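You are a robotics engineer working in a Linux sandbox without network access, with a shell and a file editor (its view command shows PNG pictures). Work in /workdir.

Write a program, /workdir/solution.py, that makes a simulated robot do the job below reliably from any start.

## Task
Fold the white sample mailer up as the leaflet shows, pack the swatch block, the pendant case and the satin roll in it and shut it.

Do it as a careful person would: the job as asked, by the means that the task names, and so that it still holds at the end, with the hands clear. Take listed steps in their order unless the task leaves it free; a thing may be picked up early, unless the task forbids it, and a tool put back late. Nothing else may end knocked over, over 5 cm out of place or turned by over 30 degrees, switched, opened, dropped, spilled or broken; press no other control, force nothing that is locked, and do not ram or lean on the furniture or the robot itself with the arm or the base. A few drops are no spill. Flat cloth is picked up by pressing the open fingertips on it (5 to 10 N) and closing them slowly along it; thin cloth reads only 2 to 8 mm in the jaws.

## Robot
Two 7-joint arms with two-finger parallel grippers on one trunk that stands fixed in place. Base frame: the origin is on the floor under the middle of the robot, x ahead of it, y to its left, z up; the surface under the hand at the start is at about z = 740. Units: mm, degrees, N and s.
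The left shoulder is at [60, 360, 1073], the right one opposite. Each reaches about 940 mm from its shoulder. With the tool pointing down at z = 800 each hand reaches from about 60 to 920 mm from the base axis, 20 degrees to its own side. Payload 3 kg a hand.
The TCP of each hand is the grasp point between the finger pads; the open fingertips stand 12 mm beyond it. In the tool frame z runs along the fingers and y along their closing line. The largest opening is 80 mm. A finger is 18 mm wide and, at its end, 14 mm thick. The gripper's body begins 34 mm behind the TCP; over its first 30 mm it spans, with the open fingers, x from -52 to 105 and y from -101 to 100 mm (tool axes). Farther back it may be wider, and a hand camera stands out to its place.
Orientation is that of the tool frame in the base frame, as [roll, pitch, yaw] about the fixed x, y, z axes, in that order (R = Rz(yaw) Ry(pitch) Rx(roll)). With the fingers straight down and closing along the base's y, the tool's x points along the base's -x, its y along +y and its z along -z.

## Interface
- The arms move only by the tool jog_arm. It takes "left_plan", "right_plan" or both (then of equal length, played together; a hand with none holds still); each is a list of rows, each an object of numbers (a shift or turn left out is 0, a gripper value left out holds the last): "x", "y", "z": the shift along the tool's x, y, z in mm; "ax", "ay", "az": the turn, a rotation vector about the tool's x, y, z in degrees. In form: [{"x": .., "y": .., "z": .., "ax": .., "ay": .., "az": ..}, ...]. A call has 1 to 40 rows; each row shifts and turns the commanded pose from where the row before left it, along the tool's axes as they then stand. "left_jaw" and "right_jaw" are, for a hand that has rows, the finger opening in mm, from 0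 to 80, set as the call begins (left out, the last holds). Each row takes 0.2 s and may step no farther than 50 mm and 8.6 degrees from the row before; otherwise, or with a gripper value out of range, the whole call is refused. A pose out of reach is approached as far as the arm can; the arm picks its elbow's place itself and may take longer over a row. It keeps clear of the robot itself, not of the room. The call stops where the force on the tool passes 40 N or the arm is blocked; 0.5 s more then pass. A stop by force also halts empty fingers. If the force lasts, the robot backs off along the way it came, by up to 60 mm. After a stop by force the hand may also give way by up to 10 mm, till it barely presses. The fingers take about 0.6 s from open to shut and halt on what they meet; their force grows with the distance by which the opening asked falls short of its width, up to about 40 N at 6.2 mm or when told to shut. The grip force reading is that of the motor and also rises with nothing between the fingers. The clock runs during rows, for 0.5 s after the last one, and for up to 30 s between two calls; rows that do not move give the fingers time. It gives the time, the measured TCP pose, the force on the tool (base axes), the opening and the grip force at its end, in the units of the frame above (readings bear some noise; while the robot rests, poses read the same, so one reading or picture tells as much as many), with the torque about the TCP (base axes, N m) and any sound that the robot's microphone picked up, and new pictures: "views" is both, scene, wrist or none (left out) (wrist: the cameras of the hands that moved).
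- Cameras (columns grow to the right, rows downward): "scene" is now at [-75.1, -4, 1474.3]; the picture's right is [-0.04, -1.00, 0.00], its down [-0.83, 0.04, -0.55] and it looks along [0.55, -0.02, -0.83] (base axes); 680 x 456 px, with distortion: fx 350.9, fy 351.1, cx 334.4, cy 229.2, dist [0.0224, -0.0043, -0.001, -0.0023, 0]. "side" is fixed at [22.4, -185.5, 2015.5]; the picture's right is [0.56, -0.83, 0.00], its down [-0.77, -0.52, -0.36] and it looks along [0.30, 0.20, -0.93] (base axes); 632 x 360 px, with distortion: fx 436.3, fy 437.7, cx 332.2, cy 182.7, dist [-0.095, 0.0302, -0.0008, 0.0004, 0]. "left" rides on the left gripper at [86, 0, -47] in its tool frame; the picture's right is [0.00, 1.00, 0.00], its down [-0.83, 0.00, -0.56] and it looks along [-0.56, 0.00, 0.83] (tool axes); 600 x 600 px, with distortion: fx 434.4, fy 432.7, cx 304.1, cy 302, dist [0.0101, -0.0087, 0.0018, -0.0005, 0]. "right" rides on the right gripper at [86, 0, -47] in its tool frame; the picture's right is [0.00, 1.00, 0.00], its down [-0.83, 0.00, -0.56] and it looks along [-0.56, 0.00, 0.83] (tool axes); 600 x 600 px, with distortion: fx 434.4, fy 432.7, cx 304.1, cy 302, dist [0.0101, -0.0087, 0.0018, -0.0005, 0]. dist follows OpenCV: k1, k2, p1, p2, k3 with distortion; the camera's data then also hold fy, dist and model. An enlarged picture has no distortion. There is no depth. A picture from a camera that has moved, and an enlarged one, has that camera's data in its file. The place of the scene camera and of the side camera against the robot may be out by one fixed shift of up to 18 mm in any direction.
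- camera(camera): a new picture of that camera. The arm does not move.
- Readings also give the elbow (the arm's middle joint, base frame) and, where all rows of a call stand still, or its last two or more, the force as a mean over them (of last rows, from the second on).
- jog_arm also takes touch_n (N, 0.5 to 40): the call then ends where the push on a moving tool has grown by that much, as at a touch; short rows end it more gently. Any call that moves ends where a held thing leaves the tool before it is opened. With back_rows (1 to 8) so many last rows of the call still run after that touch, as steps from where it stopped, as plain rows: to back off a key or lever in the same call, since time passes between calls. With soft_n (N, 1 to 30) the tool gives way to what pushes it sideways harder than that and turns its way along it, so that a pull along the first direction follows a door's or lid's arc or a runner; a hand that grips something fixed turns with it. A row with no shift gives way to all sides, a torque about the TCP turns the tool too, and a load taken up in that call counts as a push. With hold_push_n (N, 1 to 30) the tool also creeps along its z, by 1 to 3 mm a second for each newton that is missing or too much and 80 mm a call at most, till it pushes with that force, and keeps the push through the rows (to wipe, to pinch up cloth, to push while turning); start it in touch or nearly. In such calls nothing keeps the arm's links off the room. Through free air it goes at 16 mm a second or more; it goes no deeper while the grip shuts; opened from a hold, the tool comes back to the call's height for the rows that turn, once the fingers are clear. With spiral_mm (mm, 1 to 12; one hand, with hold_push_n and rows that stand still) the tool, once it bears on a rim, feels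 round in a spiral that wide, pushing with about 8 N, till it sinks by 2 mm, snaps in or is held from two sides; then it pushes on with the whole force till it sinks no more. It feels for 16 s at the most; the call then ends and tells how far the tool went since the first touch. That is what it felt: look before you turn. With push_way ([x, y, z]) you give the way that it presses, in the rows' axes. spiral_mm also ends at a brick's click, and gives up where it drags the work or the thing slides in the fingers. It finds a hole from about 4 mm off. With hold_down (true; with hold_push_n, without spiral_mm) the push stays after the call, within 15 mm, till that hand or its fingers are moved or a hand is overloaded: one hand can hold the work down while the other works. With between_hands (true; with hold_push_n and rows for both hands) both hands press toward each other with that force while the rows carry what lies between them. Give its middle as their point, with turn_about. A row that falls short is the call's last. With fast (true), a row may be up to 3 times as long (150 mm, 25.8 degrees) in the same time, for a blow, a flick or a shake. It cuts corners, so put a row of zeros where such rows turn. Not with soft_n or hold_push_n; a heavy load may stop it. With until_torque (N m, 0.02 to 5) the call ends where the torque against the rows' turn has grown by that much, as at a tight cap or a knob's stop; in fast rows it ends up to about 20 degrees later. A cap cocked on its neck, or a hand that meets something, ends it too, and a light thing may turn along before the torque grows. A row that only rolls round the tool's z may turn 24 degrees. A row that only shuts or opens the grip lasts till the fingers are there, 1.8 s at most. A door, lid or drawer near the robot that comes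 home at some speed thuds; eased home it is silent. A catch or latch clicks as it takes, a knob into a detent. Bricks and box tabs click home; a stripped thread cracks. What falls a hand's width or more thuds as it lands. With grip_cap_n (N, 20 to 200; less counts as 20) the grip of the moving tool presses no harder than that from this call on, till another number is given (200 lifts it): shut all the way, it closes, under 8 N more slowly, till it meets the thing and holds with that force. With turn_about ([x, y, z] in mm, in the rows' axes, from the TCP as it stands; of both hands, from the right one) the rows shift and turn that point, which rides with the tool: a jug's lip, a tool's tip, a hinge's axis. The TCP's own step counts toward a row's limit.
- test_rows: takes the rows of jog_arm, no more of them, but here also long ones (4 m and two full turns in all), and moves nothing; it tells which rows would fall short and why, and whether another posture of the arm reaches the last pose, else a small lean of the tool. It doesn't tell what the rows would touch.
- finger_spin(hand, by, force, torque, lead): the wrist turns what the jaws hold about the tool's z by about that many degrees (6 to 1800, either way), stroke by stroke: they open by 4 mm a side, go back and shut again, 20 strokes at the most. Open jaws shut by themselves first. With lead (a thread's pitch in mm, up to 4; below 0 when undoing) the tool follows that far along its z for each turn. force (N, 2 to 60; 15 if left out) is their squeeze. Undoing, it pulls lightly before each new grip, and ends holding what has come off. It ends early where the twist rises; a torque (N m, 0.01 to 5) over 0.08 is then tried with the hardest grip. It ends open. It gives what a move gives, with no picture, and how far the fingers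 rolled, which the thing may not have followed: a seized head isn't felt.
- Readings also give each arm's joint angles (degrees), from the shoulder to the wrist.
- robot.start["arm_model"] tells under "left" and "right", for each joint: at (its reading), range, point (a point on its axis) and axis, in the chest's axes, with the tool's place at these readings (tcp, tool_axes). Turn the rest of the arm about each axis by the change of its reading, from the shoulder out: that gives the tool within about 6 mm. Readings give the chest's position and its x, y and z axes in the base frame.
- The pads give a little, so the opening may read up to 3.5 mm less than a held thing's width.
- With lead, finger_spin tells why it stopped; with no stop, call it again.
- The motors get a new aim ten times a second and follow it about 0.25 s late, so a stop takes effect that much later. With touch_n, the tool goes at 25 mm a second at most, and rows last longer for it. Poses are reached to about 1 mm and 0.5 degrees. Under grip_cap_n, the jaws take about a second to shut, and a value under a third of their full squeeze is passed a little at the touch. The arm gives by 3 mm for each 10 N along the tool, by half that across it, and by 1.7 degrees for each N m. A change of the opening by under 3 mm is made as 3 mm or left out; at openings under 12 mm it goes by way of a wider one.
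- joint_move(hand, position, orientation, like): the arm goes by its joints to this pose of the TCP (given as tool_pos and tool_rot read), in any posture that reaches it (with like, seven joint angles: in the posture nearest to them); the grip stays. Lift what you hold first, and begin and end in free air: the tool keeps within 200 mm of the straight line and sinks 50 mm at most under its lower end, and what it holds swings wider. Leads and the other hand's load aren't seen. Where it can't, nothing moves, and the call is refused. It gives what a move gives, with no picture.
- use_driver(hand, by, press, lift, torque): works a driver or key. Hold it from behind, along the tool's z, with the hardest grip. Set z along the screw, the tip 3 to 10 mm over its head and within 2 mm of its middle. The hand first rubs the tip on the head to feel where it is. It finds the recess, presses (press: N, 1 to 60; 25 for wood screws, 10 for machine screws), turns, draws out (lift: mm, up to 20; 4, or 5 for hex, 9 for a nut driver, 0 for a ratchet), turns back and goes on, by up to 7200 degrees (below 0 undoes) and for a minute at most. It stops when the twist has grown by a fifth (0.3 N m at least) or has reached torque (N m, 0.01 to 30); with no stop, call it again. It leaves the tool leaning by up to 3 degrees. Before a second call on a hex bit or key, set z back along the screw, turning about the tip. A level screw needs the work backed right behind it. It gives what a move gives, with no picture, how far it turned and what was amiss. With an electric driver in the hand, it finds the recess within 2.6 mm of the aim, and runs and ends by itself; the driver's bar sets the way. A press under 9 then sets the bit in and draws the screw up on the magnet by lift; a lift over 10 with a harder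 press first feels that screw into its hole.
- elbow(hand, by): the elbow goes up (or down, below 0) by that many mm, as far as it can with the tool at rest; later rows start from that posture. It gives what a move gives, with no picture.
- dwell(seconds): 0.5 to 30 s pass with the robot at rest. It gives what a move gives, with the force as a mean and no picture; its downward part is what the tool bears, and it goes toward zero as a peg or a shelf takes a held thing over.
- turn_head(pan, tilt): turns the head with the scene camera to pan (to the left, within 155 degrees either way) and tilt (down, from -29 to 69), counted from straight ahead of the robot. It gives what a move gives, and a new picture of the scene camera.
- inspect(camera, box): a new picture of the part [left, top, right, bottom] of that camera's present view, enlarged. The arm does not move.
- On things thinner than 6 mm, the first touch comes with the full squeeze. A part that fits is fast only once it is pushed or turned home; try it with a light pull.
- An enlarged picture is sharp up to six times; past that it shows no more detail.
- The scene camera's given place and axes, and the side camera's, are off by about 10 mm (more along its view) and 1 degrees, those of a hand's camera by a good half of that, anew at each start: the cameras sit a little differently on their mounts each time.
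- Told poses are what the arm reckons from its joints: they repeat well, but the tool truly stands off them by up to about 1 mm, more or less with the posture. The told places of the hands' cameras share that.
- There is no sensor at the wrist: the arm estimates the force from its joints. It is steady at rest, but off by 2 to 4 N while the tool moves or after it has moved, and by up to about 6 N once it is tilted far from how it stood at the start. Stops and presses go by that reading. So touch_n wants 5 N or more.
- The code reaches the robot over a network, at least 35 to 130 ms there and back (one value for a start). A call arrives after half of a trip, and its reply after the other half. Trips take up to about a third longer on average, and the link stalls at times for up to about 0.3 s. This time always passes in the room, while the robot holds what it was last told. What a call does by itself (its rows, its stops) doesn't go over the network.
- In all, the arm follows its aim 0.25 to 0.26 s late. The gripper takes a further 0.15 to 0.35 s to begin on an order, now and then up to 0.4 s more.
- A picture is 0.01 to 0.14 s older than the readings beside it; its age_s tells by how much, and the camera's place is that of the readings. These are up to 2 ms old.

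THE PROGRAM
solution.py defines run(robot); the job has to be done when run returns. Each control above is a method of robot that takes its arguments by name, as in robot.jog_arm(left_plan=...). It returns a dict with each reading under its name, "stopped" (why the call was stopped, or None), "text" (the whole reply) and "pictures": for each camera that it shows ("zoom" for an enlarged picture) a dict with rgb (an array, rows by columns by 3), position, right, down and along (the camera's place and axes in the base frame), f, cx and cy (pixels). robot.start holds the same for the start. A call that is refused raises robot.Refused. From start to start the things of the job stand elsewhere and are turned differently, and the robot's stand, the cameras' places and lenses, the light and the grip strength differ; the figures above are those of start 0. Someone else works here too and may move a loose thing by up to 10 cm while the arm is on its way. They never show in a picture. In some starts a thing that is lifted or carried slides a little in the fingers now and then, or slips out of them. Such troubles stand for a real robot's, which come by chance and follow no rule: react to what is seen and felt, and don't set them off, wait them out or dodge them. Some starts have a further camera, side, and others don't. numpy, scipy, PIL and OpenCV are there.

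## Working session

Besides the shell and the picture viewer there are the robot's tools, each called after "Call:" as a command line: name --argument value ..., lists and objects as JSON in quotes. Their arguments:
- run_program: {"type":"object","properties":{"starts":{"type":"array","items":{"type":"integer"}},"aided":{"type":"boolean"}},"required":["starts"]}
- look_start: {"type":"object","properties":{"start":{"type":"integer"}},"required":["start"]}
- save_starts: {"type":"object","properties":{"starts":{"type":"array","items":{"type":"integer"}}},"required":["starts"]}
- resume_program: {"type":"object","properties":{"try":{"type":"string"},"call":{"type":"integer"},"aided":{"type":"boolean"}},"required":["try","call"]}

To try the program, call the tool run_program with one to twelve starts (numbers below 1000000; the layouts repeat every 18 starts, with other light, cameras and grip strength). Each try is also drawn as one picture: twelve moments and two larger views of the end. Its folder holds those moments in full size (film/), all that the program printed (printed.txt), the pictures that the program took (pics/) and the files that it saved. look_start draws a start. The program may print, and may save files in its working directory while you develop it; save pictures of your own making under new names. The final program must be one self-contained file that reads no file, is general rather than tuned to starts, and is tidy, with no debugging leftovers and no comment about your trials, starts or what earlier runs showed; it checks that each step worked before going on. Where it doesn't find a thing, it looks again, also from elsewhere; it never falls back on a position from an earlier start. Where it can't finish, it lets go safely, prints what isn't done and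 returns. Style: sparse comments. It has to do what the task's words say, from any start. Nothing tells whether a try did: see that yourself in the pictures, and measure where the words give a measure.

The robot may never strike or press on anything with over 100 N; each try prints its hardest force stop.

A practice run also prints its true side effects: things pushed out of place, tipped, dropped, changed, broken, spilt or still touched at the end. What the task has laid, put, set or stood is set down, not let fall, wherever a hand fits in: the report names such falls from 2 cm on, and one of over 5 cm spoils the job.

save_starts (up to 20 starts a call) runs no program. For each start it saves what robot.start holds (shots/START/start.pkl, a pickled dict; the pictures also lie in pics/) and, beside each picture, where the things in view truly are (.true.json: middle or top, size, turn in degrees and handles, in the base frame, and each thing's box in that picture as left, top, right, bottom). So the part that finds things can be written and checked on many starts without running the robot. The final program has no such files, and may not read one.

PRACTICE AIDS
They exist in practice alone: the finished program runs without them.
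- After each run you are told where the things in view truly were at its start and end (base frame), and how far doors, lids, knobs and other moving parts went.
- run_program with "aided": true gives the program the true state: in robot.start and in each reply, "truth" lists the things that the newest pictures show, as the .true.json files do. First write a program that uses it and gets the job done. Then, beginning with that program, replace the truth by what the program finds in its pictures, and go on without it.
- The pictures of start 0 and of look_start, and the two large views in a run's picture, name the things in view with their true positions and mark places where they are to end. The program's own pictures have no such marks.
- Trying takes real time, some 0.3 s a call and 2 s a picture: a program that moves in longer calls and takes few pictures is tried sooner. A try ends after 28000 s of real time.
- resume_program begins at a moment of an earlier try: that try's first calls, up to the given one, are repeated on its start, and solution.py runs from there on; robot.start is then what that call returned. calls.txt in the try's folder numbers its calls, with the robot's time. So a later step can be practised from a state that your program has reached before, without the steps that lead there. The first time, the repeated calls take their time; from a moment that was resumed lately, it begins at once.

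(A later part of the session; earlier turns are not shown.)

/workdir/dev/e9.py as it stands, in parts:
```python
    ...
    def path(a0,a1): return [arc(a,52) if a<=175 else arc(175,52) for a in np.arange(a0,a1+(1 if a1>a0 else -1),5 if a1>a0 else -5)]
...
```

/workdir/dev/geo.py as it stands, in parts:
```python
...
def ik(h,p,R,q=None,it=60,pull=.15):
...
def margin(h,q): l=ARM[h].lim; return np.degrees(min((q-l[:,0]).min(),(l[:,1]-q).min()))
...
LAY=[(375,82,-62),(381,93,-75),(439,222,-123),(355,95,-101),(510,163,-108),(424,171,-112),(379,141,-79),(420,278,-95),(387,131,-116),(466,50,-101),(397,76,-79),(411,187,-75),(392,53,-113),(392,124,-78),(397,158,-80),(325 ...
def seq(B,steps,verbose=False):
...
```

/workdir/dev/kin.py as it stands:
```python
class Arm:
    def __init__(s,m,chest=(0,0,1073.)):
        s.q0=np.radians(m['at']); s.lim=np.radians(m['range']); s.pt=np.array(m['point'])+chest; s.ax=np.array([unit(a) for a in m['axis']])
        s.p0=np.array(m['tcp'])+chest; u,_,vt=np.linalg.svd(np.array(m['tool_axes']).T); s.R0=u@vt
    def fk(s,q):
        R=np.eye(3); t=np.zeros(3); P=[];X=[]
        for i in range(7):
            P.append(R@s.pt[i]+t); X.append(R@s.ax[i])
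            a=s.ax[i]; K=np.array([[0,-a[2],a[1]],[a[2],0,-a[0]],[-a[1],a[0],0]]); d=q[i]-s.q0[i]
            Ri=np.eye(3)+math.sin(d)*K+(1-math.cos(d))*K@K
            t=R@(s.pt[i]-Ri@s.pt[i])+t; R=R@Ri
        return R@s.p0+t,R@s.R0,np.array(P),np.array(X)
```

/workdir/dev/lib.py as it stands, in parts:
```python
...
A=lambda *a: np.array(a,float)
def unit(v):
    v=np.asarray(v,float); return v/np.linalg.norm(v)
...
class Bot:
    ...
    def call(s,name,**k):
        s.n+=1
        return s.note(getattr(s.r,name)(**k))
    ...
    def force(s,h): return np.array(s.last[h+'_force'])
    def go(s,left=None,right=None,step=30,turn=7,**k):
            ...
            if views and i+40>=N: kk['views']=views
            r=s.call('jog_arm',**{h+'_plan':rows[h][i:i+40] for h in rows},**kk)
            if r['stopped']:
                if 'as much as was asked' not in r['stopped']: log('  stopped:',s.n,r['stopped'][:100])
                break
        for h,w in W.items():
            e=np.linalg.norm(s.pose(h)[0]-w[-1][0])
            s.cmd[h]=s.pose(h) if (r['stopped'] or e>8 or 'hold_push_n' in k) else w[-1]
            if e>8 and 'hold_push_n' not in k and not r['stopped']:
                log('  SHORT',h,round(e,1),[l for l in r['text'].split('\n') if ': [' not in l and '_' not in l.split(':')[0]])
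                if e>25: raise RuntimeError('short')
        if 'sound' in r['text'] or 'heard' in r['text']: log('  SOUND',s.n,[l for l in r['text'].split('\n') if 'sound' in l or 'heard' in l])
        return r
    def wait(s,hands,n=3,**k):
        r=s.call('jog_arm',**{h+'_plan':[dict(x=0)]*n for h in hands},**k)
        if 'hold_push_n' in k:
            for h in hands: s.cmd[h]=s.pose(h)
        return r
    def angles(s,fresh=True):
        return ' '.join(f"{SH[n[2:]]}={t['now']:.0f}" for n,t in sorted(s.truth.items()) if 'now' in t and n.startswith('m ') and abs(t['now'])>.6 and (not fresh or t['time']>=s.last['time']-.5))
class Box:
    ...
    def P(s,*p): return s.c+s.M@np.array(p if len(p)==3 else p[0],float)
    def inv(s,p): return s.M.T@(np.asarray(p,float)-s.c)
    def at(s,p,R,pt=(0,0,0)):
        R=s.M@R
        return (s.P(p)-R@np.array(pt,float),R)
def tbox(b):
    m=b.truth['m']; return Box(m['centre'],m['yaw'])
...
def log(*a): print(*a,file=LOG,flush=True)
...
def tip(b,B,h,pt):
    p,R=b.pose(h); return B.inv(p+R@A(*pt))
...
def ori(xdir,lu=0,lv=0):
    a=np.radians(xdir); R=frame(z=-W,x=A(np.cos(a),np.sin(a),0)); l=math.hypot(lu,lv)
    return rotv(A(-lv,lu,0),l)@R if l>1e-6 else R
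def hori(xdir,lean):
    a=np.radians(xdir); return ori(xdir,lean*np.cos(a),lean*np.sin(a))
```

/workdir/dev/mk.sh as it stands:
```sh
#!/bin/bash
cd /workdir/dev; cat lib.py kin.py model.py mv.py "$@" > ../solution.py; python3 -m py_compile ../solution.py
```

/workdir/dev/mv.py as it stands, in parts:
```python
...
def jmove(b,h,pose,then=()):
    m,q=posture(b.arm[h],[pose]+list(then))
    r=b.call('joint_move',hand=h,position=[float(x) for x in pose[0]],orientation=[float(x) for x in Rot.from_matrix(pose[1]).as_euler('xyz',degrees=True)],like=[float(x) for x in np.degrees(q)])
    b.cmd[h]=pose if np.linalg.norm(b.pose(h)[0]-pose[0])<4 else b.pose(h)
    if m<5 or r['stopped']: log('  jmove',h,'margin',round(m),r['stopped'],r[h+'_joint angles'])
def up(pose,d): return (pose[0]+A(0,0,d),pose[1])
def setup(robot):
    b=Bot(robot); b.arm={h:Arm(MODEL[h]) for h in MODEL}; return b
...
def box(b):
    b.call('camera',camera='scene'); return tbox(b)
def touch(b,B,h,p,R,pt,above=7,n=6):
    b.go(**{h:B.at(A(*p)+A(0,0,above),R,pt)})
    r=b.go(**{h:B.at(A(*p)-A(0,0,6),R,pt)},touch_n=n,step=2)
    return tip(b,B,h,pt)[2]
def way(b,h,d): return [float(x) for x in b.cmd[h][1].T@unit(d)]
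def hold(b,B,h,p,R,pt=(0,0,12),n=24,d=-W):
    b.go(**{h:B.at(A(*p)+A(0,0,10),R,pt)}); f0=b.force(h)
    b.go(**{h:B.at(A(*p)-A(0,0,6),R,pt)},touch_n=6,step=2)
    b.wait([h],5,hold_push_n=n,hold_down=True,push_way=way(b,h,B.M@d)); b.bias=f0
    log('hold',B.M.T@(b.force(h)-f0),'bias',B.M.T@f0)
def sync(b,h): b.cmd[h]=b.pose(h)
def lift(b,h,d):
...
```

View /workdir/pics/lay.png

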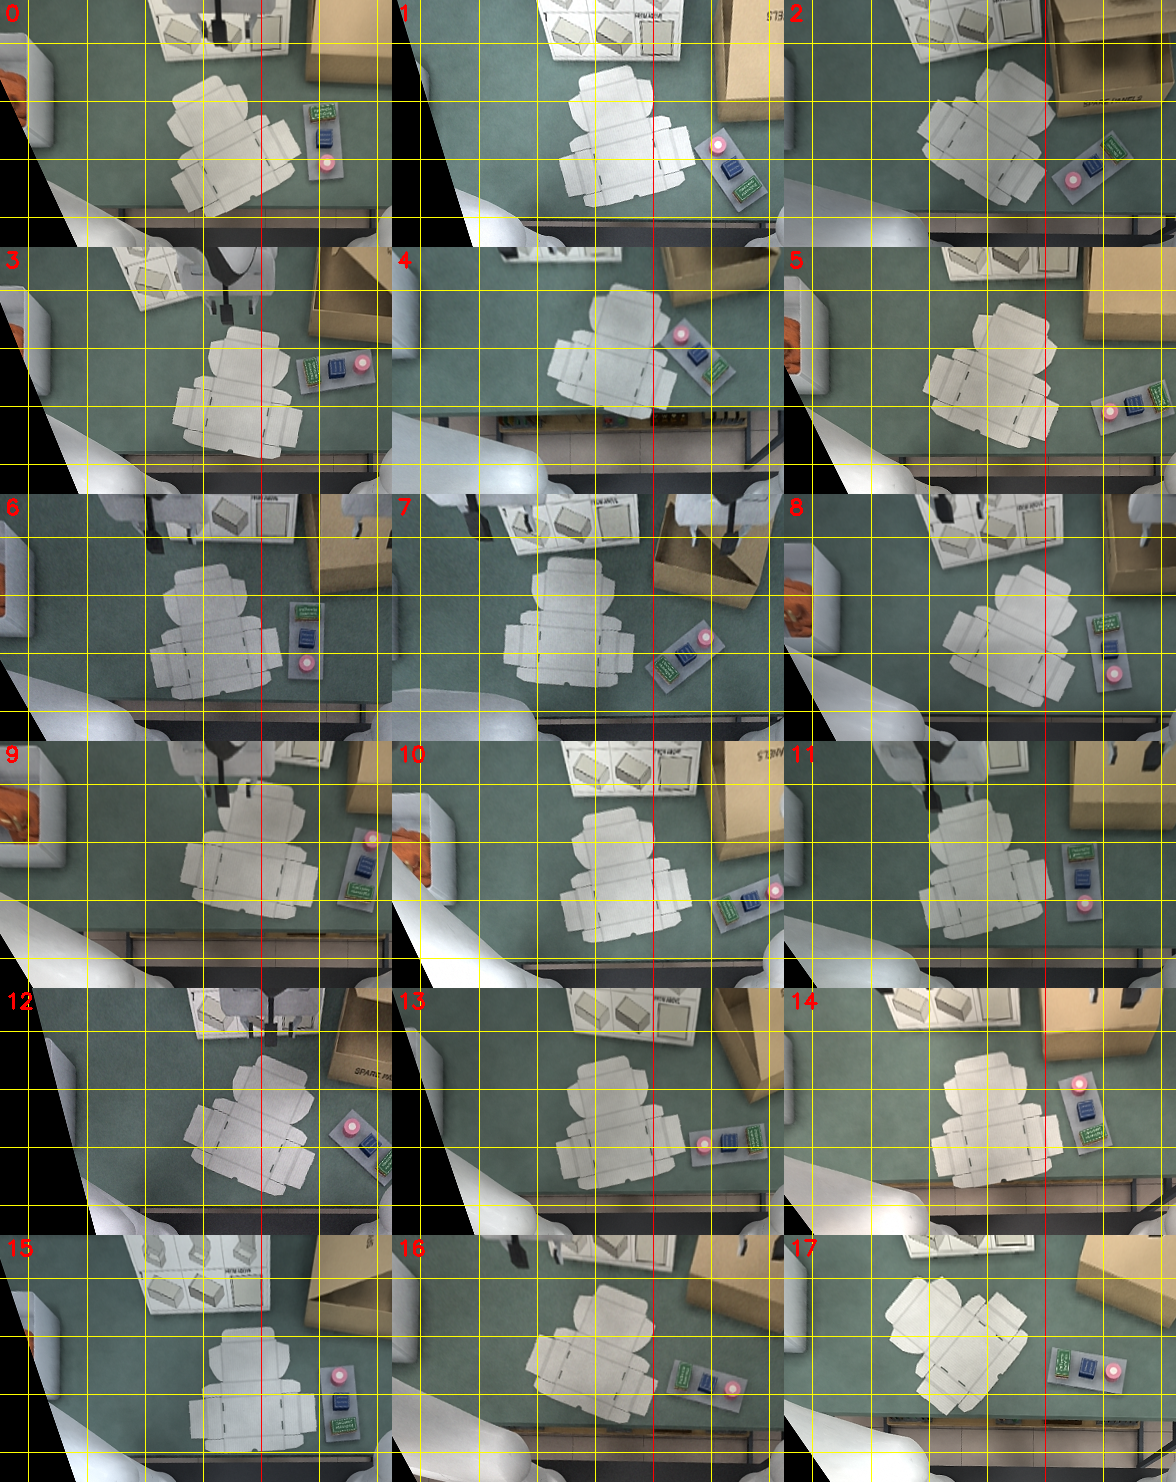

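```bash
cd /workdir; cat > dev/t6.py <<'E'
exec(open('/workdir/dev/geo.py').read())
H=((-20,-30,3),hori(-90,10),(0,0,12),0)
def pol(th,r,lean): return ((0,71.5+r*np.cos(np.radians(th)),1.5+r*np.sin(np.radians(th))),hori(90,lean),(-9,0,12),0)
steps=[(dict(F=80),dict(right=H,left=pol(0,245,0))),(dict(F=80,B=28,lid=26,tuck=12),dict(right=H,left=pol(50,229,0))),
(dict(F=80,B=42,lid=26),dict(right=H,left=pol(60,190,30))),(dict(F=80,B=60,lid=20),dict(right=H,left=pol(70,120,50))),(dict(F=80,B=90,lid=5),dict(right=H,left=pol(88,43,42))),
(dict(F=80,B=110,lid=5),dict(right=H,left=pol(108,43,30))),(dict(F=80,B=140,lid=5),dict(left=pol(138,43,10)))]
for yaw in (0,-15,-30):
  for c in ((430,150),(520,170),(430,220)):
    print(yaw,c,seq(Box(c,yaw),steps,verbose=(yaw,c)==(0,(430,150))))
# grip and turn
for xd in (0,180):
  o=[]
  for x,y,a in LAY:
    best=-99
    for j7 in (-170,-45,80):
        q=np.radians([20,10,0,125,0,50,j7]); m=99
        for t in np.linspace(0,1,4):
            B=Box(A(x,y)*(1-t)+t*A(max(430,x),170),a*(1-t)); q,e=ik('right',*B.at((30,-75,45),ori(xd)),q,it=40); m=min(m,margin('right',q)-e)
        best=max(best,m)
    o.append(round(best))
  print(xd,o)
E
python3 dev/t6.py
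```

```text
    {'F': 80}  r [ 55  38   0 120  23  16 -57] tab 19 fing card 16 fing/base arm 67| l [-25  21   4 154 -17   4 -95] tab 20 fing card 17 fing/tuck arm 118| hh 262 bbox aa 190
    {'F': 80, 'B': 28, 'lid': 26, 'tuck': 12}  r [ 55  38   0 120  23  16 -57] tab 19 fing card 16 fing/base arm 67| l [-10 -16   8 160   4  36 -95] tab 195 fing card 12 fing/tuck arm 113| hh 202 bbox aa 159
    {'F': 80, 'B': 42, 'lid': 26}  r [ 55  38   0 120  23  16 -57] tab 19 fing card 16 fing/base arm 67| l [  -3  -10   -2  157   44   45 -130] tab 157 cam card 0 body/tuck arm 75| hh 173 tip aa 177
    {'F': 80, 'B': 60, 'lid': 20}  r [ 55  38   0 120  23  16 -57] tab 19 fing card 16 fing/base arm 67| l [  -3    7   -1  152   70   55 -154] tab 61 cam card 4 bbox/lid arm 69| hh 108 tip aa 133
    {'F': 80, 'B': 90, 'lid': 5}  r [ 55  38   0 120  23  16 -57] tab 19 fing card 16 fing/base arm 65| l [   5   17    2  149   82   41 -160] tab 9 cam card 11 bbox/lid arm 46| hh 65 tip aa 99
    {'F': 80, 'B': 110, 'lid': 5}  r [ 55  38   0 120  23  16 -57] tab 19 fing card 1 wrist/tuck arm -5| l [  15   15    2  150   80   29 -150] tab 34 cam card 13 fing/B arm 69| hh 44 bbox aa 64
    {'F': 80, 'B': 140, 'lid': 5}  l [  31   17   -2  151   55   12 -115] tab 45 fing card 15 fing/lid arm 106|
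0 (430, 150) lim 14 aa 64 hh 44 card 0 tab 9 arm -5 liml 14 limr 49
0 (520, 170) lim 30 aa 57 hh 44 card 0 tab 9 arm -5 liml 30 limr 53
0 (430, 220) lim 15 aa 66 hh 44 card 0 tab 9 arm -5 liml 15 limr 54
-15 (430, 150) lim 24 aa 62 hh 44 card 0 tab 9 arm -5 liml 24 limr 46
-15 (520, 170) lim 39 aa 57 hh 44 card 0 tab 9 arm -5 liml 39 limr 54
-15 (430, 220) lim 22 aa 65 hh 44 card 0 tab 9 arm -5 liml 22 limr 52
-30 (430, 150) lim 28 aa 63 hh 44 card 0 tab 9 arm -5 liml 28 limr 44
-30 (520, 170) lim 42 aa 59 hh 44 card 0 tab 9 arm -5 liml 42 limr 53
-30 (430, 220) lim 24 aa 66 hh 44 card 0 tab 9 arm -5 liml 24 limr 51
0 [31, 34, 55, 36, 56, 52, 43, 54, 45, 41, 34, 52, 35, 41, 48, 21, 57, 49]
180 [28, 21, -99, -1, -27, -66, 15, -36, -76, 10, 20, 17, -22, 18, 15, 13, -71, 40]
```

```bash
cd /workdir/dev; python3 - <<'E'
s=open('mv.py').read()
s=s.replace("def hold(b,B,h,p,R,pt=(0,0,12),n=24,d=-W):\n","def hold(b,B,h,p,R,pt=(0,0,12),n=24):\n    d=R[:,2]*A(.6,.6,1)\n")
s=s.replace("    log('hold',B.M.T@(b.force(h)-f0),'bias',B.M.T@f0)\n","    log('hold',B.M.T@(b.force(h)-f0))\n")
s+='''
def unhold(b,h,d=30):
    sync(b,h); b.go(**{h:up(b.cmd[h],d)},step=15); sync(b,h)
def rep(b,B,t,h=None,q=None):
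    b.call('camera',camera='scene'); m=b.truth['m']
    log(b.n,t,'|',b.angles(),'| m',B.inv(m['centre'])[:2],round(m['yaw']-B.yaw),m['tilt'],'L',B.M.T@b.force('left'),'R',B.M.T@b.force('right'),tip(b,B,h,q) if h else '')
'''
open('mv.py','w').write(s)
s=open('lib.py').read()
s=s.replace("if e>8 and 'hold_push_n' not in k and not r['stopped']:","if e>15 and 'hold_push_n' not in k and not r['stopped']:")
s=s.replace("def angles(s,fresh=True)","def angles(s,fresh=True)")
open('lib.py','w').write(s)
E
cat > s_front.py <<'E'
def cs(a): return np.cos(np.radians(a)),np.sin(np.radians(a))
def front(b,B):
    RL=hori(-90,-35); pt=(-6,0,12); u=40; q=(0,-14,12)
    hp=(-25,15,3)
    jmove(b,'left',B.at(A(*hp)+A(0,0,200),RL,pt),[B.at(hp,RL,pt)])
    hold(b,B,'left',hp,RL,pt,n=25)
    R=ori(0,0,1)
    jmove(b,'right',B.at((u+60,-150,150),R,q),[B.at((u,-130,0),R,q),B.at((u,-30,10),R,q)])
    b.go(right=B.at((u,-130,30),R,q),right_jaw=0)
    h=touch(b,B,'right',(u,-117,3),R,q)-3
    b.go(right=[B.at((u,-117,h+7),R,q),B.at((u,-129,h+7),R,q),B.at((u,-129,h+.4),R,q)]); f0=b.force('right')
    h+=.4
    b.go(right=B.at((u,-120,h),R,q),step=3)
    n=-(B.M.T@(b.force('right')-f0))[1]; r0=48.5-np.clip((13-n)*.35,-1,3)
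    b.go(right=B.at((u,-71.5-r0,h),R,q),step=3)
    def arc(a,r,lv=0): return B.at((u,-71.5-r*cs(a)[0],h+r*cs(a)[1]),ori(0,min(12,max(0,a-45)*.3),lv),q)
    b.go(right=[arc(a,r0,1) for a in np.arange(4,46,4)]); rep(b,B,45,'right',q)
    b.go(right=[arc(a,47-(a-50)*.1,-(a-45)*.25) for a in np.arange(50,91,8)]+[arc(a,43.5,-12) for a in np.arange(98,131,8)])
    unhold(b,'left'); b.go(left=B.at((-100,150,200),RL,pt),step=45)
    b.go(right=[arc(a,43.5-(a-130)*.2,-12+(a-130)*.3) for a in np.arange(132,149,2)],touch_n=8); rep(b,B,'end','right',q)
    p=tip(b,B,'right',q); a0=np.degrees(np.arctan2(p[2]-h,-71.5-p[1]))
    b.go(right=[arc(a,43.5,-10) for a in np.arange(a0-4,66,-6)]+[arc(66,80,-10)]); rep(b,B,'rel')
def carry(b,B,T,u=30):
    R=ori(0,0,-6)
    jmove(b,'right',B.at((u,-80,110),R),[T.at((u,-80,45),R)])
    b.go(right=B.at((u,-80,90),R),right_jaw=50)
    b.go(right=B.at((u,-77,44),R))
    b.wait(['right'],1,right_jaw=0,grip_cap_n=20); b.wait(['right'],4); rep(b,B,'grip'); log('gap',b.last['right_finger_gap'],b.last['right_grasp_force'])
    c=B.P(u,-77,0); d=T.P(u,-77,0); path=[]
    for t in np.linspace(0,1,13):
        K=Box((0,0),B.yaw+(T.yaw-B.yaw)*t); K.c=c+(d-c)*t
        path.append(K.at((0,0,45.5),R))
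    b.go(right=path+[T.at((u,-77,44),R)])
    b.wait(['right'],4,right_jaw=30); b.go(right=T.at((u,-80,100),R)); rep(b,T,'moved')
E
cat > s_back.py <<'E'
def back(b,B):
    RH=hori(-90,12); hp=(-20,-38,3)
    jmove(b,'right',B.at(A(*hp)+A(0,0,120),RH,(0,0,12)),[B.at(hp,RH,(0,0,12))])
    b.go(right=B.at(A(*hp)+A(0,0,60),RH,(0,0,12)),right_jaw=0)
    hold(b,B,'right',hp,RH,(6,0,12),n=22)
    q=(-9,0,12); R=hori(90,-1); u=0
    def pol(th,r,lean): return B.at((u,71.5+r*cs(th)[0],h+r*cs(th)[1]),hori(90,lean),q)
    h=0
    jmove(b,'left',B.at((u,318,150),R,q),[pol(0,245,0),pol(70,120,50),pol(88,43,42),pol(138,43,10)])
    b.go(left=B.at((u,300,30),R,q),left_jaw=0)
    h=touch(b,B,'left',(u,300,3),R,q)-3; log('table',h)
    b.go(left=[B.at((u,300,h+7),R,q),B.at((u,316,h+7),R,q),B.at((u,316,h+.4),R,q)]); h+=.4; rep(b,B,'before','left',q)
    b.go(left=pol(0,236,-1),step=3); rep(b,B,'push','left',q)
    for a0,a1 in ((2,10),(12,30),(32,50)):
        b.go(left=[pol(a,236-a*.16,-1) for a in np.arange(a0,a1+1,2)]); rep(b,B,a1,'left',q)
    for th,r,l in ((54,215,10),(60,190,30),(70,120,50),(88,43,42),(106,41,30)):
        b.go(left=pol(th,r,l),step=12); rep(b,B,th,'left',q)
    unhold(b,'right',70); b.go(right=B.at((-20,-260,200),RH),step=45); rep(b,B,'free','left',q)
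    b.go(left=[pol(a,41-(a-106)*.15,30-(a-106)*.5) for a in np.arange(109,131,3)]); rep(b,B,130,'left',q)
    b.go(left=[pol(a,37.5-(a-130)*.1,18-(a-130)*.3) for a in np.arange(132,149,2)],touch_n=8); rep(b,B,'end','left',q)
    p=tip(b,B,'left',q); a0=np.degrees(np.arctan2(p[2]-h,p[1]-71.5))
    b.go(left=[pol(a,42,min(44,15+(140-a)*.6)) for a in np.arange(a0-4,72,-5)]+[B.at((u,150,50),hori(90,44),q),B.at((u,220,150),hori(90,20),q)]); rep(b,B,'rel')
E
cat > e14.py <<'E'
def run(robot):
    b=setup(robot); B=tbox(b)
    front(b,B); B=box(b)
    T=Box((430,170),-15); carry(b,B,T)
    back(b,box(b))
    b.call('dwell',seconds=30); rep(b,T,'30 s')
E
./mk.sh s_front.py s_back.py e14.py
```

```text
(no output)
```

Call:
run_program --starts '[3]' --aided true

```text
start 3: the program ran to its end; ended at 123 s after 72 calls; force stops 0; side effects: none; picture: runs/026_start3/film.png
truly, at the start (base frame, mm): white sample mailer middle [355.0, 95.0, 741.0], turned -101.0 degrees; swatch block middle [497.0, -161.0, 758.0], turned 12.0 degrees; white sample mailer inside top [359.0, 94.0, 743.0], turned -101.0 degrees; pendant case middle [510.0, -245.0, 758.0], turned 5.0 degrees; satin roll middle [522.0, -329.0, 758.0], turned 9.0 degrees; white sample mailer back wall middle [452.0, 76.0, 741.0], turned to -0.0 degrees (shut 90.0, open 0.0); mailing box lid middle [797.0, -336.0, 900.0], turned to 25.8 degrees (shut 0.0, open 125.0); white sample mailer lid middle [546.0, 58.0, 741.0], turned to 0.0 degrees (shut 90.0, open 0.0); white sample mailer left lid wing middle [572.0, 172.0, 741.0], turned to 0.0 degrees (shut 90.0, open 0.0); white sample mailer left back ear middle [477.0, 211.0, 741.0], turned to 0.0 degrees (shut 90.0, open 0.0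); white sample mailer right lid wing middle [527.0, -57.0, 741.0], turned to 0.0 degrees (shut 90.0, open 0.0); white sample mailer right back ear middle [424.0, -58.0, 741.0], turned to 0.0 degrees (shut 90.0, open 0.0); white sample mailer tuck flap middle [637.0, 40.0, 741.0], turned to 0.0 degrees (shut 90.0, open 0.0); white sample mailer left outer wall middle [381.0, 228.0, 741.0], turned to 0.0 degrees (shut 90.0, open 0.0); white sample mailer right outer wall middle [329.0, -37.0, 741.0], turned to 0.0 degrees (shut 90.0, open 0.0); white sample mailer left wall top middle [387.0, 257.0, 741.0], turned to 0.0 degrees (shut 90.0, open 0.0)
truly, at the end (base frame, mm): white sample mailer middle [431.0, 170.0, 742.0], turned -15.0 degrees; swatch block middle [511.0, -159.0, 758.0], turned 8.0 degrees; white sample mailer inside top [432.0, 174.0, 743.0], turned -15.0 degrees; pendant case middle [519.0, -244.0, 758.0], turned 1.0 degrees; satin roll middle [526.0, -329.0, 758.0], turned 5.0 degrees; white sample mailer lid middle [481.0, 358.0, 742.0], turned to 0.1 degrees (shut 90.0, open 0.0); white sample mailer tuck flap middle [505.0, 448.0, 742.0], turned to 0.1 degrees (shut 90.0, open 0.0); white sample mailer left lid wing middle [370.0, 391.0, 742.0], turned to 0.1 degrees (shut 90.0, open 0.0); white sample mailer right lid wing middle [595.0, 331.0, 742.0], turned to 0.1 degrees (shut 90.0, open 0.0); white sample mailer back wall middle [457.0, 265.0, 742.0], turned to -0.0 degrees (shut 90.0, open 0.0); white sample mailer left back ear middle [324.0, 299.0, 742.0], turned to 0.4 degrees (shut 90.0, open 0.0); white sample mailer right back ear middle [589.0, 229.0, 742.0], turned to 0.1 degrees (shut 90.0, open 0.0); white sample mailer front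 wall middle [411.0, 95.0, 767.0], turned to 75.3 degrees (shut 90.0, open 0.0); white sample mailer left front ear middle [279.0, 130.0, 766.0], turned to -1.2 degrees (shut 90.0, open 0.0); white sample mailer right front ear middle [543.0, 59.0, 766.0], turned to -1.2 degrees (shut 90.0, open 0.0); white sample mailer left outer wall middle [301.0, 205.0, 742.0], turned to 0.1 degrees (shut 90.0, open 0.0)
truly, parts that move: white sample mailer back wall turns from 90 (shut) to 0 (open) degrees: -0 at the start, -0 to -0 on the way, -0 at the end; mailing box lid turns from 0 (shut) to 125 (open) degrees: 25.8 at the start, 25.8 to 25.8 on the way, 25.8 at the end; white sample mailer lid turns from 90 (shut) to 0 (open) degrees: 0 at the start, 0 to 0.3 on the way, 0.1 at the end; white sample mailer left lid wing turns from 90 (shut) to 0 (open) degrees: 0 at the start, 0 to 0.1 on the way, 0.1 at the end; white sample mailer left back ear turns from 90 (shut) to 0 (open) degrees: 0 at the start, 0 to 0.4 on the way, 0.4 at the end; white sample mailer right lid wing turns from 90 (shut) to 0 (open) degrees: 0 at the start, 0 to 0.1 on the way, 0.1 at the end; white sample mailer right back ear turns from 90 (shut) to 0 (open) degrees: 0 at the start, 0 to 0.1 on the way, 0.1 at the end; white sample mailer tuck flap turns from 90 (shut) to 0 (open) degrees: 0 at the start, 0 to 0.1 on the way, 0.1 at the end
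```

```bash
cd /workdir; d=$(ls -d runs/* | tail -1); echo $d; cat $d/log.txt
```

```text
runs/026_start3
hold [-3.3  1.4 27.1]
13 45 | F=37 | m [0.6 2.2] 1 0 L [-0.1  4.2 25. ] R [  3.5 -12.6  -0.6] [  41.4 -109.5   33. ]
18 end | F=133 Lfe=-1 Rfe=-1 | m [0.8 6.3] 1 0 L [-0.2 -0.4 -1.8] R [ 0.5 -1.6  4.4] [ 38.6 -40.3  30.9]
20 rel | F=75 Lfe=-1 | m [ 1.7 22.7] 2 0 L [ 0.3 -0.5 -1.3] R [ 0.6  0.3 -0.9] 
27 grip | F=84 Lfe=-1 | m [ 0.2 -1. ] 0 0 L [ 0.2 -0.9 -0.5] R [ 2.4 -1.   0.3] 
gap 2.8 19.4
31 moved | F=75 Lfe=-1 | m [ 0.3 -1. ] 0 0 L [-0.4 -0.4 -1.1] R [ 0.3 -0.6 -0.8] 
hold [-3.6 -9.3 23.4]
table 0.1755283640949301
43 before | F=75 Lfe=-1 | m [0.4 2.2] 0 0 L [-0.2 -0.3  0.2] R [-2.6 -6.7 20.4] [  0.2 316.2   0.9]
45 push | Lfe=-1 | m [0.4 2.2] 0 0 L [-2.7 10.6  0.3] R [-2.5 -7.7 22.2] [  0.6 311.6   0.7]
47 10 | Lfe=-1 | m [0.7 1.2] 0 0 L [0.5 0.1 0. ] R [-2.7 -8.  22.5] [  0.3 302.8  40.5]
49 30 | Lfe=-1 | m [0.4 2.2] 0 0 L [-0.9 -0.6 -1.3] R [-2.9 -7.3 22.7] [ -0.4 271.7 115.3]
51 50 | Lfe=-1 | m [0.4 2.2] 0 0 L [-0.8  0.7  1. ] R [-2.4 -5.5 20.9] [  0.4 217.8 174.2]
53 54 | Lfe=-1 | m [0.4 2.2] 0 0 L [-0.3  0.5  1.7] R [-2.4 -6.4 21.6] [  0.3 197.5 173.7]
55 60 | Lfe=-1 | m [0.4 2.2] 0 0 L [-0.6 -0.3  0.6] R [-2.2 -6.2 21.1] [  0.8 166.2 164.4]
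57 70 | Lfe=-1 | m [1.4 2.4] 0 0 L [-1.3  0.2  0.8] R [-2.3 -6.1 21.5] [  0.4 112.6 112.3]
59 88 | Lfe=-1 | m [1.4 2.4] 0 0 L [-0.5  2.   1.1] R [-2.6 -5.8 21.6] [-0.2 72.7 42. ]
61 106 | Lfe=-1 | m [1.4 2.4] 0 0 L [-1.1 -0.8  0.7] R [-2.2 -4.7 20.7] [ 0.8 60.8 38.6]
64 free | F=75 Lfe=-1 | m [0.7 1.2] 0 0 L [-0.9 -1.3  1.2] R [-0.5  0.4 -1. ] [ 1.2 59.8 38.5]
66 130 | F=75 | m [0.7 1.2] 0 0 L [-1.8  1.3  3.4] R [-0.4  0.6 -0.7] [ 1.2 48.1 27.5]
68 end | F=75 Rfe=-1 | m [0.7 1.2] 0 0 L [-1.   1.8  2.3] R [-0.5  0.3 -1. ] [ 1.2 41.4 18.5]
70 rel | F=75 Lfe=-1 Rfe=-1 | m [0.7 1.2] 0 0 L [-0.7 -0.3  0.5] R [-0.6 -0.4 -0.5] 
72 30 s | F=75 Lfe=-1 Rfe=-1 | m [1.  0.3] 0 0 L [-1.1 -0.3  0.5] R [-0.7 -0.2 -0.1] 
```

```bash
cd /workdir/dev; python3 - <<'E'
s=open('mv.py').read()
s=s.replace("    d=R[:,2]*A(.6,.6,1)\n","    d=-W-.33*B.M.T@unit((B.P(p)-A(60,360 if h=='left' else -360,0))*A(1,1,0))\n")
open('mv.py','w').write(s)
s=open('s_front.py').read()
s=s.replace("b.go(right=[arc(a,43.5-(a-130)*.2,-12+(a-130)*.3) for a in np.arange(132,149,2)],touch_n=8)","b.go(right=B.at((u,-39,10),ori(0,12,-8),q),touch_n=14,step=2)")
s=s.replace("c=B.P(u,-77,0); d=T.P(u,-77,0); path=[]","c=B.P(u,-77,0); d=T.P(u,-77,0); path=[]; c1=A(c[0]+10,max(c[1]+70,d[1]+60),c[2]); K=Box((0,0),B.yaw); K.c=c1; path=[K.at((0,0,45.5),R)]; c=c1")
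open('s_front.py','w').write(s)
s=open('s_back.py').read()
s=s.replace("q=(-9,0,12); R=hori(90,-1); u=0","q=(0,14,12); R=ori(180,0,-1); u=0")
s=s.replace("def pol(th,r,lean): return B.at((u,71.5+r*cs(th)[0],h+r*cs(th)[1]),hori(90,lean),q)","def pol(th,r,lean,xd=90): k=(xd-90)/90; return B.at((u,71.5+r*cs(th)[0],h+r*cs(th)[1]),ori(xd,0,lean),(-9*(1-k),-14*k,12))")
s=s.replace("q=(0,14,12)","q=(0,-14,12)")
s=s.replace("pol(0,245,0)","pol(0,245,0,180)").replace("pol(0,236,-1)","pol(0,236,-1,180)").replace("pol(a,236-a*.16,-1)","pol(a,236-a*.16,-1,180)")
s=s.replace("for th,r,l in ((54,215,10),(60,190,30),","b.go(left=[pol(53,218,5,180),pol(54,215,10,150),pol(55,213,15,120)],step=5); q=(-9,0,12)\n    for th,r,l in ((56,210,20),(60,190,30),")
open('s_back.py','w').write(s)
s=open('lib.py').read()
s=s.replace("t['time']>=s.last['time']-.5","t['time']>=s.last['time']-.5")
open('lib.py','w').write(s)
E
python3 -c "
exec(open('/workdir/dev/geo.py').read()); print(ori(180)@A(0,-14,12), ori(0)@A(0,-14,12))"; ./mk.sh s_front.py s_back.py e14.py
```

```text
[ -0. -14. -12.] [  0.  14. -12.]
```

Call:
run_program --starts '[3]' --aided true

```text
start 3: the program ran to its end; ended at 126 s after 73 calls; force stops 0; side effects: none; picture: runs/027_start3/film.png
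truly, at the start (base frame, mm): white sample mailer middle [355.0, 95.0, 741.0], turned -101.0 degrees; swatch block middle [497.0, -161.0, 758.0], turned 12.0 degrees; white sample mailer inside top [359.0, 94.0, 743.0], turned -101.0 degrees; pendant case middle [510.0, -245.0, 758.0], turned 5.0 degrees; satin roll middle [522.0, -329.0, 758.0], turned 9.0 degrees; white sample mailer back wall middle [452.0, 76.0, 741.0], turned to -0.0 degrees (shut 90.0, open 0.0); mailing box lid middle [797.0, -336.0, 900.0], turned to 25.8 degrees (shut 0.0, open 125.0); white sample mailer lid middle [546.0, 58.0, 741.0], turned to 0.0 degrees (shut 90.0, open 0.0); white sample mailer left lid wing middle [572.0, 172.0, 741.0], turned to 0.0 degrees (shut 90.0, open 0.0); white sample mailer left back ear middle [477.0, 211.0, 741.0], turned to 0.0 degrees (shut 90.0, open 0.0); white sample mailer right lid wing middle [527.0, -57.0, 741.0], turned to 0.0 degrees (shut 90.0, open 0.0); white sample mailer right back ear middle [424.0, -58.0, 741.0], turned to 0.0 degrees (shut 90.0, open 0.0); white sample mailer tuck flap middle [637.0, 40.0, 741.0], turned to 0.0 degrees (shut 90.0, open 0.0); white sample mailer left outer wall middle [381.0, 228.0, 741.0], turned to 0.0 degrees (shut 90.0, open 0.0); white sample mailer right outer wall middle [329.0, -37.0, 741.0], turned to 0.0 degrees (shut 90.0, open 0.0); white sample mailer left wall top middle [387.0, 257.0, 741.0], turned to 0.0 degrees (shut 90.0, open 0.0)
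truly, at the end (base frame, mm): white sample mailer middle [430.0, 169.0, 742.0], turned -15.0 degrees; swatch block middle [497.0, -161.0, 758.0], turned 12.0 degrees; white sample mailer inside top [431.0, 172.0, 743.0], turned -15.0 degrees; pendant case middle [510.0, -245.0, 758.0], turned 5.0 degrees; satin roll middle [522.0, -329.0, 758.0], turned 9.0 degrees; white sample mailer tuck flap middle [504.0, 445.0, 764.0], turned to 1.0 degrees (shut 90.0, open 0.0); white sample mailer lid middle [480.0, 356.0, 751.0], turned to 8.7 degrees (shut 90.0, open 0.0); white sample mailer right lid wing middle [593.0, 329.0, 752.0], turned to 0.2 degrees (shut 90.0, open 0.0); white sample mailer left lid wing middle [368.0, 389.0, 752.0], turned to 0.1 degrees (shut 90.0, open 0.0); white sample mailer back wall middle [455.0, 263.0, 742.0], turned to -1.1 degrees (shut 90.0, open 0.0); white sample mailer right back ear middle [587.0, 227.0, 742.0], turned to 0.2 degrees (shut 90.0, open 0.0); white sample mailer left back ear middle [323.0, 298.0, 742.0], turned to 0.1 degrees (shut 90.0, open 0.0); white sample mailer front wall middle [410.0, 93.0, 767.0], turned to 76.1 degrees (shut 90.0, open 0.0); white sample mailer left front ear middle [277.0, 128.0, 766.0], turned to -1.0 degrees (shut 90.0, open 0.0); white sample mailer right front ear middle [542.0, 58.0, 766.0], turned to -1.0 degrees (shut 90.0, open 0.0); sample board middle [510.0, -245.0, 744.0], turned 9.0 degrees
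truly, parts that move: white sample mailer back wall turns from 90 (shut) to 0 (open) degrees: -0 at the start, -1.1 to 10.8 on the way, -1.1 at the end; mailing box lid turns from 0 (shut) to 125 (open) degrees: 25.8 at the start, 25.8 to 25.8 on the way, 25.8 at the end; white sample mailer lid turns from 90 (shut) to 0 (open) degrees: 0 at the start, 0 to 23.3 on the way, 8.7 at the end; white sample mailer left lid wing turns from 90 (shut) to 0 (open) degrees: 0 at the start, 0 to 0.1 on the way, 0.1 at the end; white sample mailer left back ear turns from 90 (shut) to 0 (open) degrees: 0 at the start, 0 to 0.1 on the way, 0.1 at the end; white sample mailer right lid wing turns from 90 (shut) to 0 (open) degrees: 0 at the start, 0 to 0.2 on the way, 0.2 at the end; white sample mailer right back ear turns from 90 (shut) to 0 (open) degrees: 0 at the start, 0 to 0.3 on the way, 0.2 at the end; white sample mailer tuck flap turns from 90 (shut) to 0 (open) degrees: 0 at the start, -0.1 to 4.1 on the way, 1 at the end
```

```bash
cd /workdir; d=$(ls -d runs/* | tail -1); echo $d; cat $d/log.txt
```

```text
runs/027_start3
hold [ 0.  -1.7 26.2]
13 45 | F=36 | m [0.4 3.1] 1 0 L [ 1.3  4.  23.5] R [  3.  -10.9  -1.2] [  40.8 -109.    32.2]
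18 end | F=135 Lfe=-1 Rfe=-1 | m [-0.2  6.1] 1 0 L [-0.1  0.2 -1.5] R [-0.9 -1.2  6.1] [ 37.7 -40.9  27.7]
20 rel | F=76 Lfe=-1 | m [ 0.7 22.5] 3 0 L [-0.  -0.3 -2.3] R [ 0.3 -0.  -0.6] 
27 grip | F=84 Lfe=-1 | m [ 0.1 -1. ] 0 0 L [ 0.1  0.3 -2. ] R [ 0.9 -0.7  0.3] 
gap 2.8 18.9
31 moved | F=76 Lfe=-1 | m [ 0.3 -1. ] 0 0 L [ 0.3 -0.3 -2. ] R [ 0.9 -1.3 -0.8] 
hold [-0.6  2.4 24.1]
table -0.14250603199866418
43 before | F=76 Lfe=-1 | m [0. 0.] 0 0 L [-1.7 -0.2  1.4] R [ 0.1  1.7 23.4] [  0.5 316.    0.2]
45 push | Lfe=-1 | m [0. 0.] 0 0 L [-2.   5.2  0. ] R [-0.1  1.3 23.7] [  0.8 309.5   0.3]
47 10 | B=5 Lfe=-1 lid=6 | m [0. 0.] 0 0 L [-1.5  6.6 -0.7] R [-0.2  0.6 23.7] [  1.  305.4  41.1]
49 30 | B=11 Lfe=-1 lid=23 tuck=4 | m [0. 0.] 0 0 L [-1.8  7.2  1.1] R [-0.1 -0.  23.9] [  1.4 274.6 117.2]
51 50 | Lfe=-1 lid=9 tuck=1 | m [0. 0.] 0 0 L [-1.  -0.2 -1.1] R [ 0.2  0.6 23.2] [  0.9 218.  175. ]
54 56 | Lfe=-1 lid=9 tuck=1 | m [0. 0.] 0 0 L [-1.  -0.1  0.2] R [-0.1 -0.2 24.1] [  0.4 189.3 173.5]
56 60 | Lfe=-1 lid=9 tuck=1 | m [0. 0.] 0 0 L [-2.6  0.2  1.1] R [-0.4 -0.9 24.8] [  0.4 166.2 164.3]
58 70 | Lfe=-1 lid=9 | m [0. 0.] 0 0 L [-0.3 -0.3  1. ] R [-0.9 -0.6 24.9] [  1.  112.3 112.5]
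60 88 | Lfe=-1 lid=9 | m [0. 0.] 0 0 L [0.3 1.2 1.2] R [-0.4  0.6 23.8] [ 0.4 73.  42.8]
62 106 | Lfe=-1 lid=9 | m [0. 0.] 0 0 L [-1.6 -0.5  1.9] R [-0.2  0.3 24. ] [ 0.3 60.1 39.2]
65 free | F=76 Lfe=-1 lid=9 | m [ 0.3 -1. ] 0 0 L [-2.3  0.8  1.5] R [-0.8  0.3 -0.5] [ 0.7 60.  39.3]
67 130 | F=76 lid=9 | m [ 0.3 -1. ] 0 0 L [-0.2  2.2  0.9] R [ 0.1 -0.4 -0.8] [ 0.9 47.7 28.7]
69 end | F=76 lid=9 | m [ 0.3 -1. ] 0 0 L [-1.4  0.7  1.7] R [-0.  -1.4 -0.6] [ 0.9 41.  19.3]
71 rel | B=-1 F=76 Lfe=-1 lid=9 Rfe=-1 tuck=1 | m [0. 0.] 0 0 L [-2.1 -0.3  0.3] R [ 0.7  0.1 -0.7] 
73 30 s | B=-1 F=76 Lfe=-1 lid=9 Rfe=-1 tuck=1 | m [ 0.3 -1. ] 0 0 L [-2.4  0.2  0.5] R [ 0.6  0.2 -0.6] 
```

```bash
cd /workdir/dev; cat > s_back.py <<'E'
def back(b,B):
    RH=hori(-90,12); hp=(-20,-38,3)
    jmove(b,'right',B.at(A(*hp)+A(0,0,120),RH,(0,0,12)),[B.at(hp,RH,(0,0,12))])
    b.go(right=B.at(A(*hp)+A(0,0,60),RH,(0,0,12)),right_jaw=0)
    hold(b,B,'right',hp,RH,(6,0,12),n=22)
    q=(0,-14,12); R=ori(180,0,-1); u=0; h=0
    def pol(th,r,lean,off=0): return B.at((u,71.5+r*cs(th)[0]-off*cs(lean)[1],h+r*cs(th)[1]-off*cs(lean)[0]),hori(90,lean),(-9,0,12))
    jmove(b,'left',B.at((u,318,150),R,q),[B.at((u,318,0),R,q),pol(70,120,50),pol(88,43,42),pol(138,43,10)])
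    b.go(left=B.at((u,300,30),R,q),left_jaw=0)
    h=touch(b,B,'left',(u,300,3),R,q)-3; log('table',h)
    b.go(left=[B.at((u,300,h+7),R,q),B.at((u,316,h+7),R,q),B.at((u,316,h+.4),R,q)]); h+=.4
    b.go(left=B.at((u,307.5,h),R,q),step=3)
    b.go(left=[B.at((u,71.5+(236-a*.16)*cs(a)[0],h+(236-a*.16)*cs(a)[1]),R,q) for a in np.arange(2,21,2)]); rep(b,B,20,'left',q)
    q=(-9,0,12)
    b.go(left=[B.at((u,330,80),R,(0,-14,12)),B.at((u,335,60),hori(90,18),q),B.at((u,325,8),hori(90,18),q)]); rep(b,B,'down','left',q)
    b.go(left=pol(6,236,18,17),step=8); rep(b,B,'under','left',q)
    for a0,a1 in ((8,16),(18,30)):
        b.go(left=[pol(a,236-a*.12,min(58,18+(a-6)*2),17) for a in np.arange(a0,a1+1,2)]); rep(b,B,a1,'left',q)
    for th,r,l in ((42,195,58),(55,160,58),(70,110,55),(80,70,50),(88,43,42),(106,41,30)):
        b.go(left=pol(th,r,l),step=12); rep(b,B,th,'left',q)
    unhold(b,'right',70); b.go(right=B.at((-20,-260,200),RH),step=45); rep(b,B,'free','left',q)
    b.go(left=[pol(a,41-(a-106)*.15,30-(a-106)*.5) for a in np.arange(109,131,3)]); rep(b,B,130,'left',q)
    b.go(left=[pol(a,37.5-(a-130)*.1,18-(a-130)*.3) for a in np.arange(132,149,2)],touch_n=8); rep(b,B,'end','left',q)
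    p=tip(b,B,'left',q); a0=np.degrees(np.arctan2(p[2]-h,p[1]-71.5))
    b.go(left=[pol(a,42,min(44,15+(140-a)*.6)) for a in np.arange(a0-4,72,-5)]+[B.at((u,150,50),hori(90,44),q),B.at((u,220,150),hori(90,20),q)]); rep(b,B,'rel')
E
cat > e14.py <<'E'
def run(robot):
    b=setup(robot)
    back(b,box(b))
E
./mk.sh s_front.py s_back.py e14.py; sed -n 28,34p ../runs/027_start3/calls.txt | cut -c1-150
```

```text
28 44.1 s jog_arm
29 45.9 s jog_arm
30 46.9 s jog_arm
31 46.9 s camera
32 47.0 s camera
33 49.5 s joint_move
34 50.4 s jog_arm
```

Call:
resume_program --try "027_start3" --call 31 --aided true

```text
start 3: the program ran to its end; ended at 98 s after 43 calls; force stops 0; side effects: none; picture: runs/028_start3/film.png
truly, at the start (base frame, mm): white sample mailer middle [355.0, 95.0, 741.0], turned -101.0 degrees; swatch block middle [497.0, -161.0, 758.0], turned 12.0 degrees; white sample mailer inside top [359.0, 94.0, 743.0], turned -101.0 degrees; pendant case middle [510.0, -245.0, 758.0], turned 5.0 degrees; satin roll middle [522.0, -329.0, 758.0], turned 9.0 degrees; white sample mailer back wall middle [452.0, 76.0, 741.0], turned to -0.0 degrees (shut 90.0, open 0.0); mailing box lid middle [797.0, -336.0, 900.0], turned to 25.8 degrees (shut 0.0, open 125.0); white sample mailer lid middle [546.0, 58.0, 741.0], turned to 0.0 degrees (shut 90.0, open 0.0); white sample mailer left lid wing middle [572.0, 172.0, 741.0], turned to 0.0 degrees (shut 90.0, open 0.0); white sample mailer left back ear middle [477.0, 211.0, 741.0], turned to 0.0 degrees (shut 90.0, open 0.0); white sample mailer right lid wing middle [527.0, -57.0, 741.0], turned to 0.0 degrees (shut 90.0, open 0.0); white sample mailer right back ear middle [424.0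, -58.0, 741.0], turned to 0.0 degrees (shut 90.0, open 0.0); white sample mailer tuck flap middle [637.0, 40.0, 741.0], turned to 0.0 degrees (shut 90.0, open 0.0); white sample mailer left outer wall middle [381.0, 228.0, 741.0], turned to 0.0 degrees (shut 90.0, open 0.0); white sample mailer right outer wall middle [329.0, -37.0, 741.0], turned to 0.0 degrees (shut 90.0, open 0.0); white sample mailer left wall top middle [387.0, 257.0, 741.0], turned to 0.0 degrees (shut 90.0, open 0.0)
truly, at the end (base frame, mm): white sample mailer middle [430.0, 168.0, 741.0], turned -15.0 degrees; swatch block middle [497.0, -161.0, 758.0], turned 12.0 degrees; white sample mailer inside top [431.0, 172.0, 743.0], turned -15.0 degrees; pendant case middle [510.0, -245.0, 758.0], turned 5.0 degrees; satin roll middle [522.0, -329.0, 758.0], turned 9.0 degrees; white sample mailer lid middle [480.0, 356.0, 742.0], turned to -0.2 degrees (shut 90.0, open 0.0); white sample mailer tuck flap middle [503.0, 445.0, 742.0], turned to 0.9 degrees (shut 90.0, open 0.0); white sample mailer right lid wing middle [593.0, 329.0, 742.0], turned to 0.2 degrees (shut 90.0, open 0.0); white sample mailer left lid wing middle [368.0, 389.0, 742.0], turned to 0.1 degrees (shut 90.0, open 0.0); white sample mailer back wall middle [455.0, 263.0, 742.0], turned to 0.2 degrees (shut 90.0, open 0.0); white sample mailer right back ear middle [587.0, 226.0, 742.0], turned to 0.2 degrees (shut 90.0, open 0.0); white sample mailer left back ear middle [322.0, 296.0, 742.0], turned to 0.1 degrees (shut 90.0, open 0.0); white sample mailer front wall middle [410.0, 93.0, 767.0], turned to 76.2 degrees (shut 90.0, open 0.0); white sample mailer left front ear middle [277.0, 128.0, 766.0], turned to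 -1.0 degrees (shut 90.0, open 0.0); white sample mailer right front ear middle [542.0, 57.0, 766.0], turned to -1.0 degrees (shut 90.0, open 0.0); sample board middle [510.0, -245.0, 744.0], turned 9.0 degrees
truly, parts that move: white sample mailer back wall turns from 90 (shut) to 0 (open) degrees: -0 at the start, -0 to 9.6 on the way, 0.2 at the end; mailing box lid turns from 0 (shut) to 125 (open) degrees: 25.8 at the start, 25.8 to 25.8 on the way, 25.8 at the end; white sample mailer lid turns from 90 (shut) to 0 (open) degrees: 0 at the start, -0.3 to 12.4 on the way, -0.2 at the end; white sample mailer left lid wing turns from 90 (shut) to 0 (open) degrees: 0 at the start, 0 to 0.1 on the way, 0.1 at the end; white sample mailer left back ear turns from 90 (shut) to 0 (open) degrees: 0 at the start, 0 to 0.1 on the way, 0.1 at the end; white sample mailer right lid wing turns from 90 (shut) to 0 (open) degrees: 0 at the start, 0 to 0.2 on the way, 0.2 at the end; white sample mailer right back ear turns from 90 (shut) to 0 (open) degrees: 0 at the start, 0 to 0.3 on the way, 0.2 at the end; white sample mailer tuck flap turns from 90 (shut) to 0 (open) degrees: 0 at the start, -0.1 to 2.7 on the way, 0.9 at the end
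```

```bash
cd /workdir; d=$(ls -d runs/* | tail -1); echo $d; cat $d/log.txt
```

```text
runs/028_start3
hold [ 0.4  2.9 22.7]
table -0.018347593337125545
14 20 | B=10 F=76 Lfe=-1 lid=12 tuck=3 | m [ 0.3 -1. ] 0 0 L [0.8 9.  1.1] R [-0.   0.5 22.7] [  0.7 293.5  80.8]
16 down | Lfe=-1 tuck=1 | m [ 0.3 -1. ] 0 0 L [-0.8 -0.5  1.2] R [ 0.   0.6 22.6] [  0.8 325.2   7.4]
18 under | Lfe=-1 tuck=1 | m [ 0.3 -1. ] 0 0 L [-0.6  0.6  0.8] R [-0.3  0.7 23.1] [  0.  300.7   8.1]
20 16 | Lfe=-1 tuck=1 | m [ 0.3 -1. ] 0 0 L [ 0.1 -0.1 -0.2] R [ 0.2  0.4 22.9] [  0.5 285.5  50.9]
22 30 | Lfe=-1 tuck=1 | m [ 0.3 -1. ] 0 0 L [-0.5  0.2 -0.5] R [-0.   0.9 22.5] [  0.6 258.6 107. ]
24 42 | Lfe=-1 tuck=1 | m [ 0.3 -1. ] 0 0 L [-0.8  0.7 -0.3] R [ 0.1  1.2 22.1] [  1.1 216.3 130.1]
26 55 | Lfe=-1 tuck=1 | m [ 0.3 -1. ] 0 0 L [-0.2 -0.1  0.5] R [ 0.   0.7 22.4] [  1.  162.9 130.6]
28 70 | Lfe=-1 | m [ 0.3 -1. ] 0 0 L [0.9 1.9 1.1] R [-0.3  0.5 23.3] [  0.8 108.9 102.2]
30 80 | Lfe=-1 | m [ 0.3 -1. ] 0 0 L [-0.5  0.7  1.5] R [ 0.2  1.2 22.4] [ 0.8 82.8 68.1]
32 88 | Lfe=-1 | m [ 0.3 -1. ] 0 0 L [1.6 0.9 2.3] R [-0.2  0.7 22.7] [ 1.1 73.  42.7]
34 106 | Lfe=-1 | m [ 0.3 -1. ] 0 0 L [-1.6  1.1  2.9] R [-0.1  2.  22.3] [ 1.6 60.2 38.8]
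37 free | F=76 Lfe=-1 | m [ 0.3 -1. ] 0 0 L [-1.5  0.2  1.7] R [ 0.7 -1.1 -1.2] [ 1.2 59.7 39. ]
39 130 | F=76 | m [ 0.3 -1. ] 0 0 L [-1.   0.6  2.1] R [ 0.  -0.4 -0.6] [ 1.7 47.1 28.2]
41 end | F=76 | m [ 0.3 -1. ] 0 0 L [-1.2  0.7  1.5] R [-1.2 -0.2 -0.4] [ 1.3 41.2 17.9]
43 rel | F=76 Lfe=-1 Rfe=-1 tuck=1 | m [ 0.3 -1. ] 0 0 L [-0.7  0.4 -1. ] R [-0.4 -0.8  0. ] 
```

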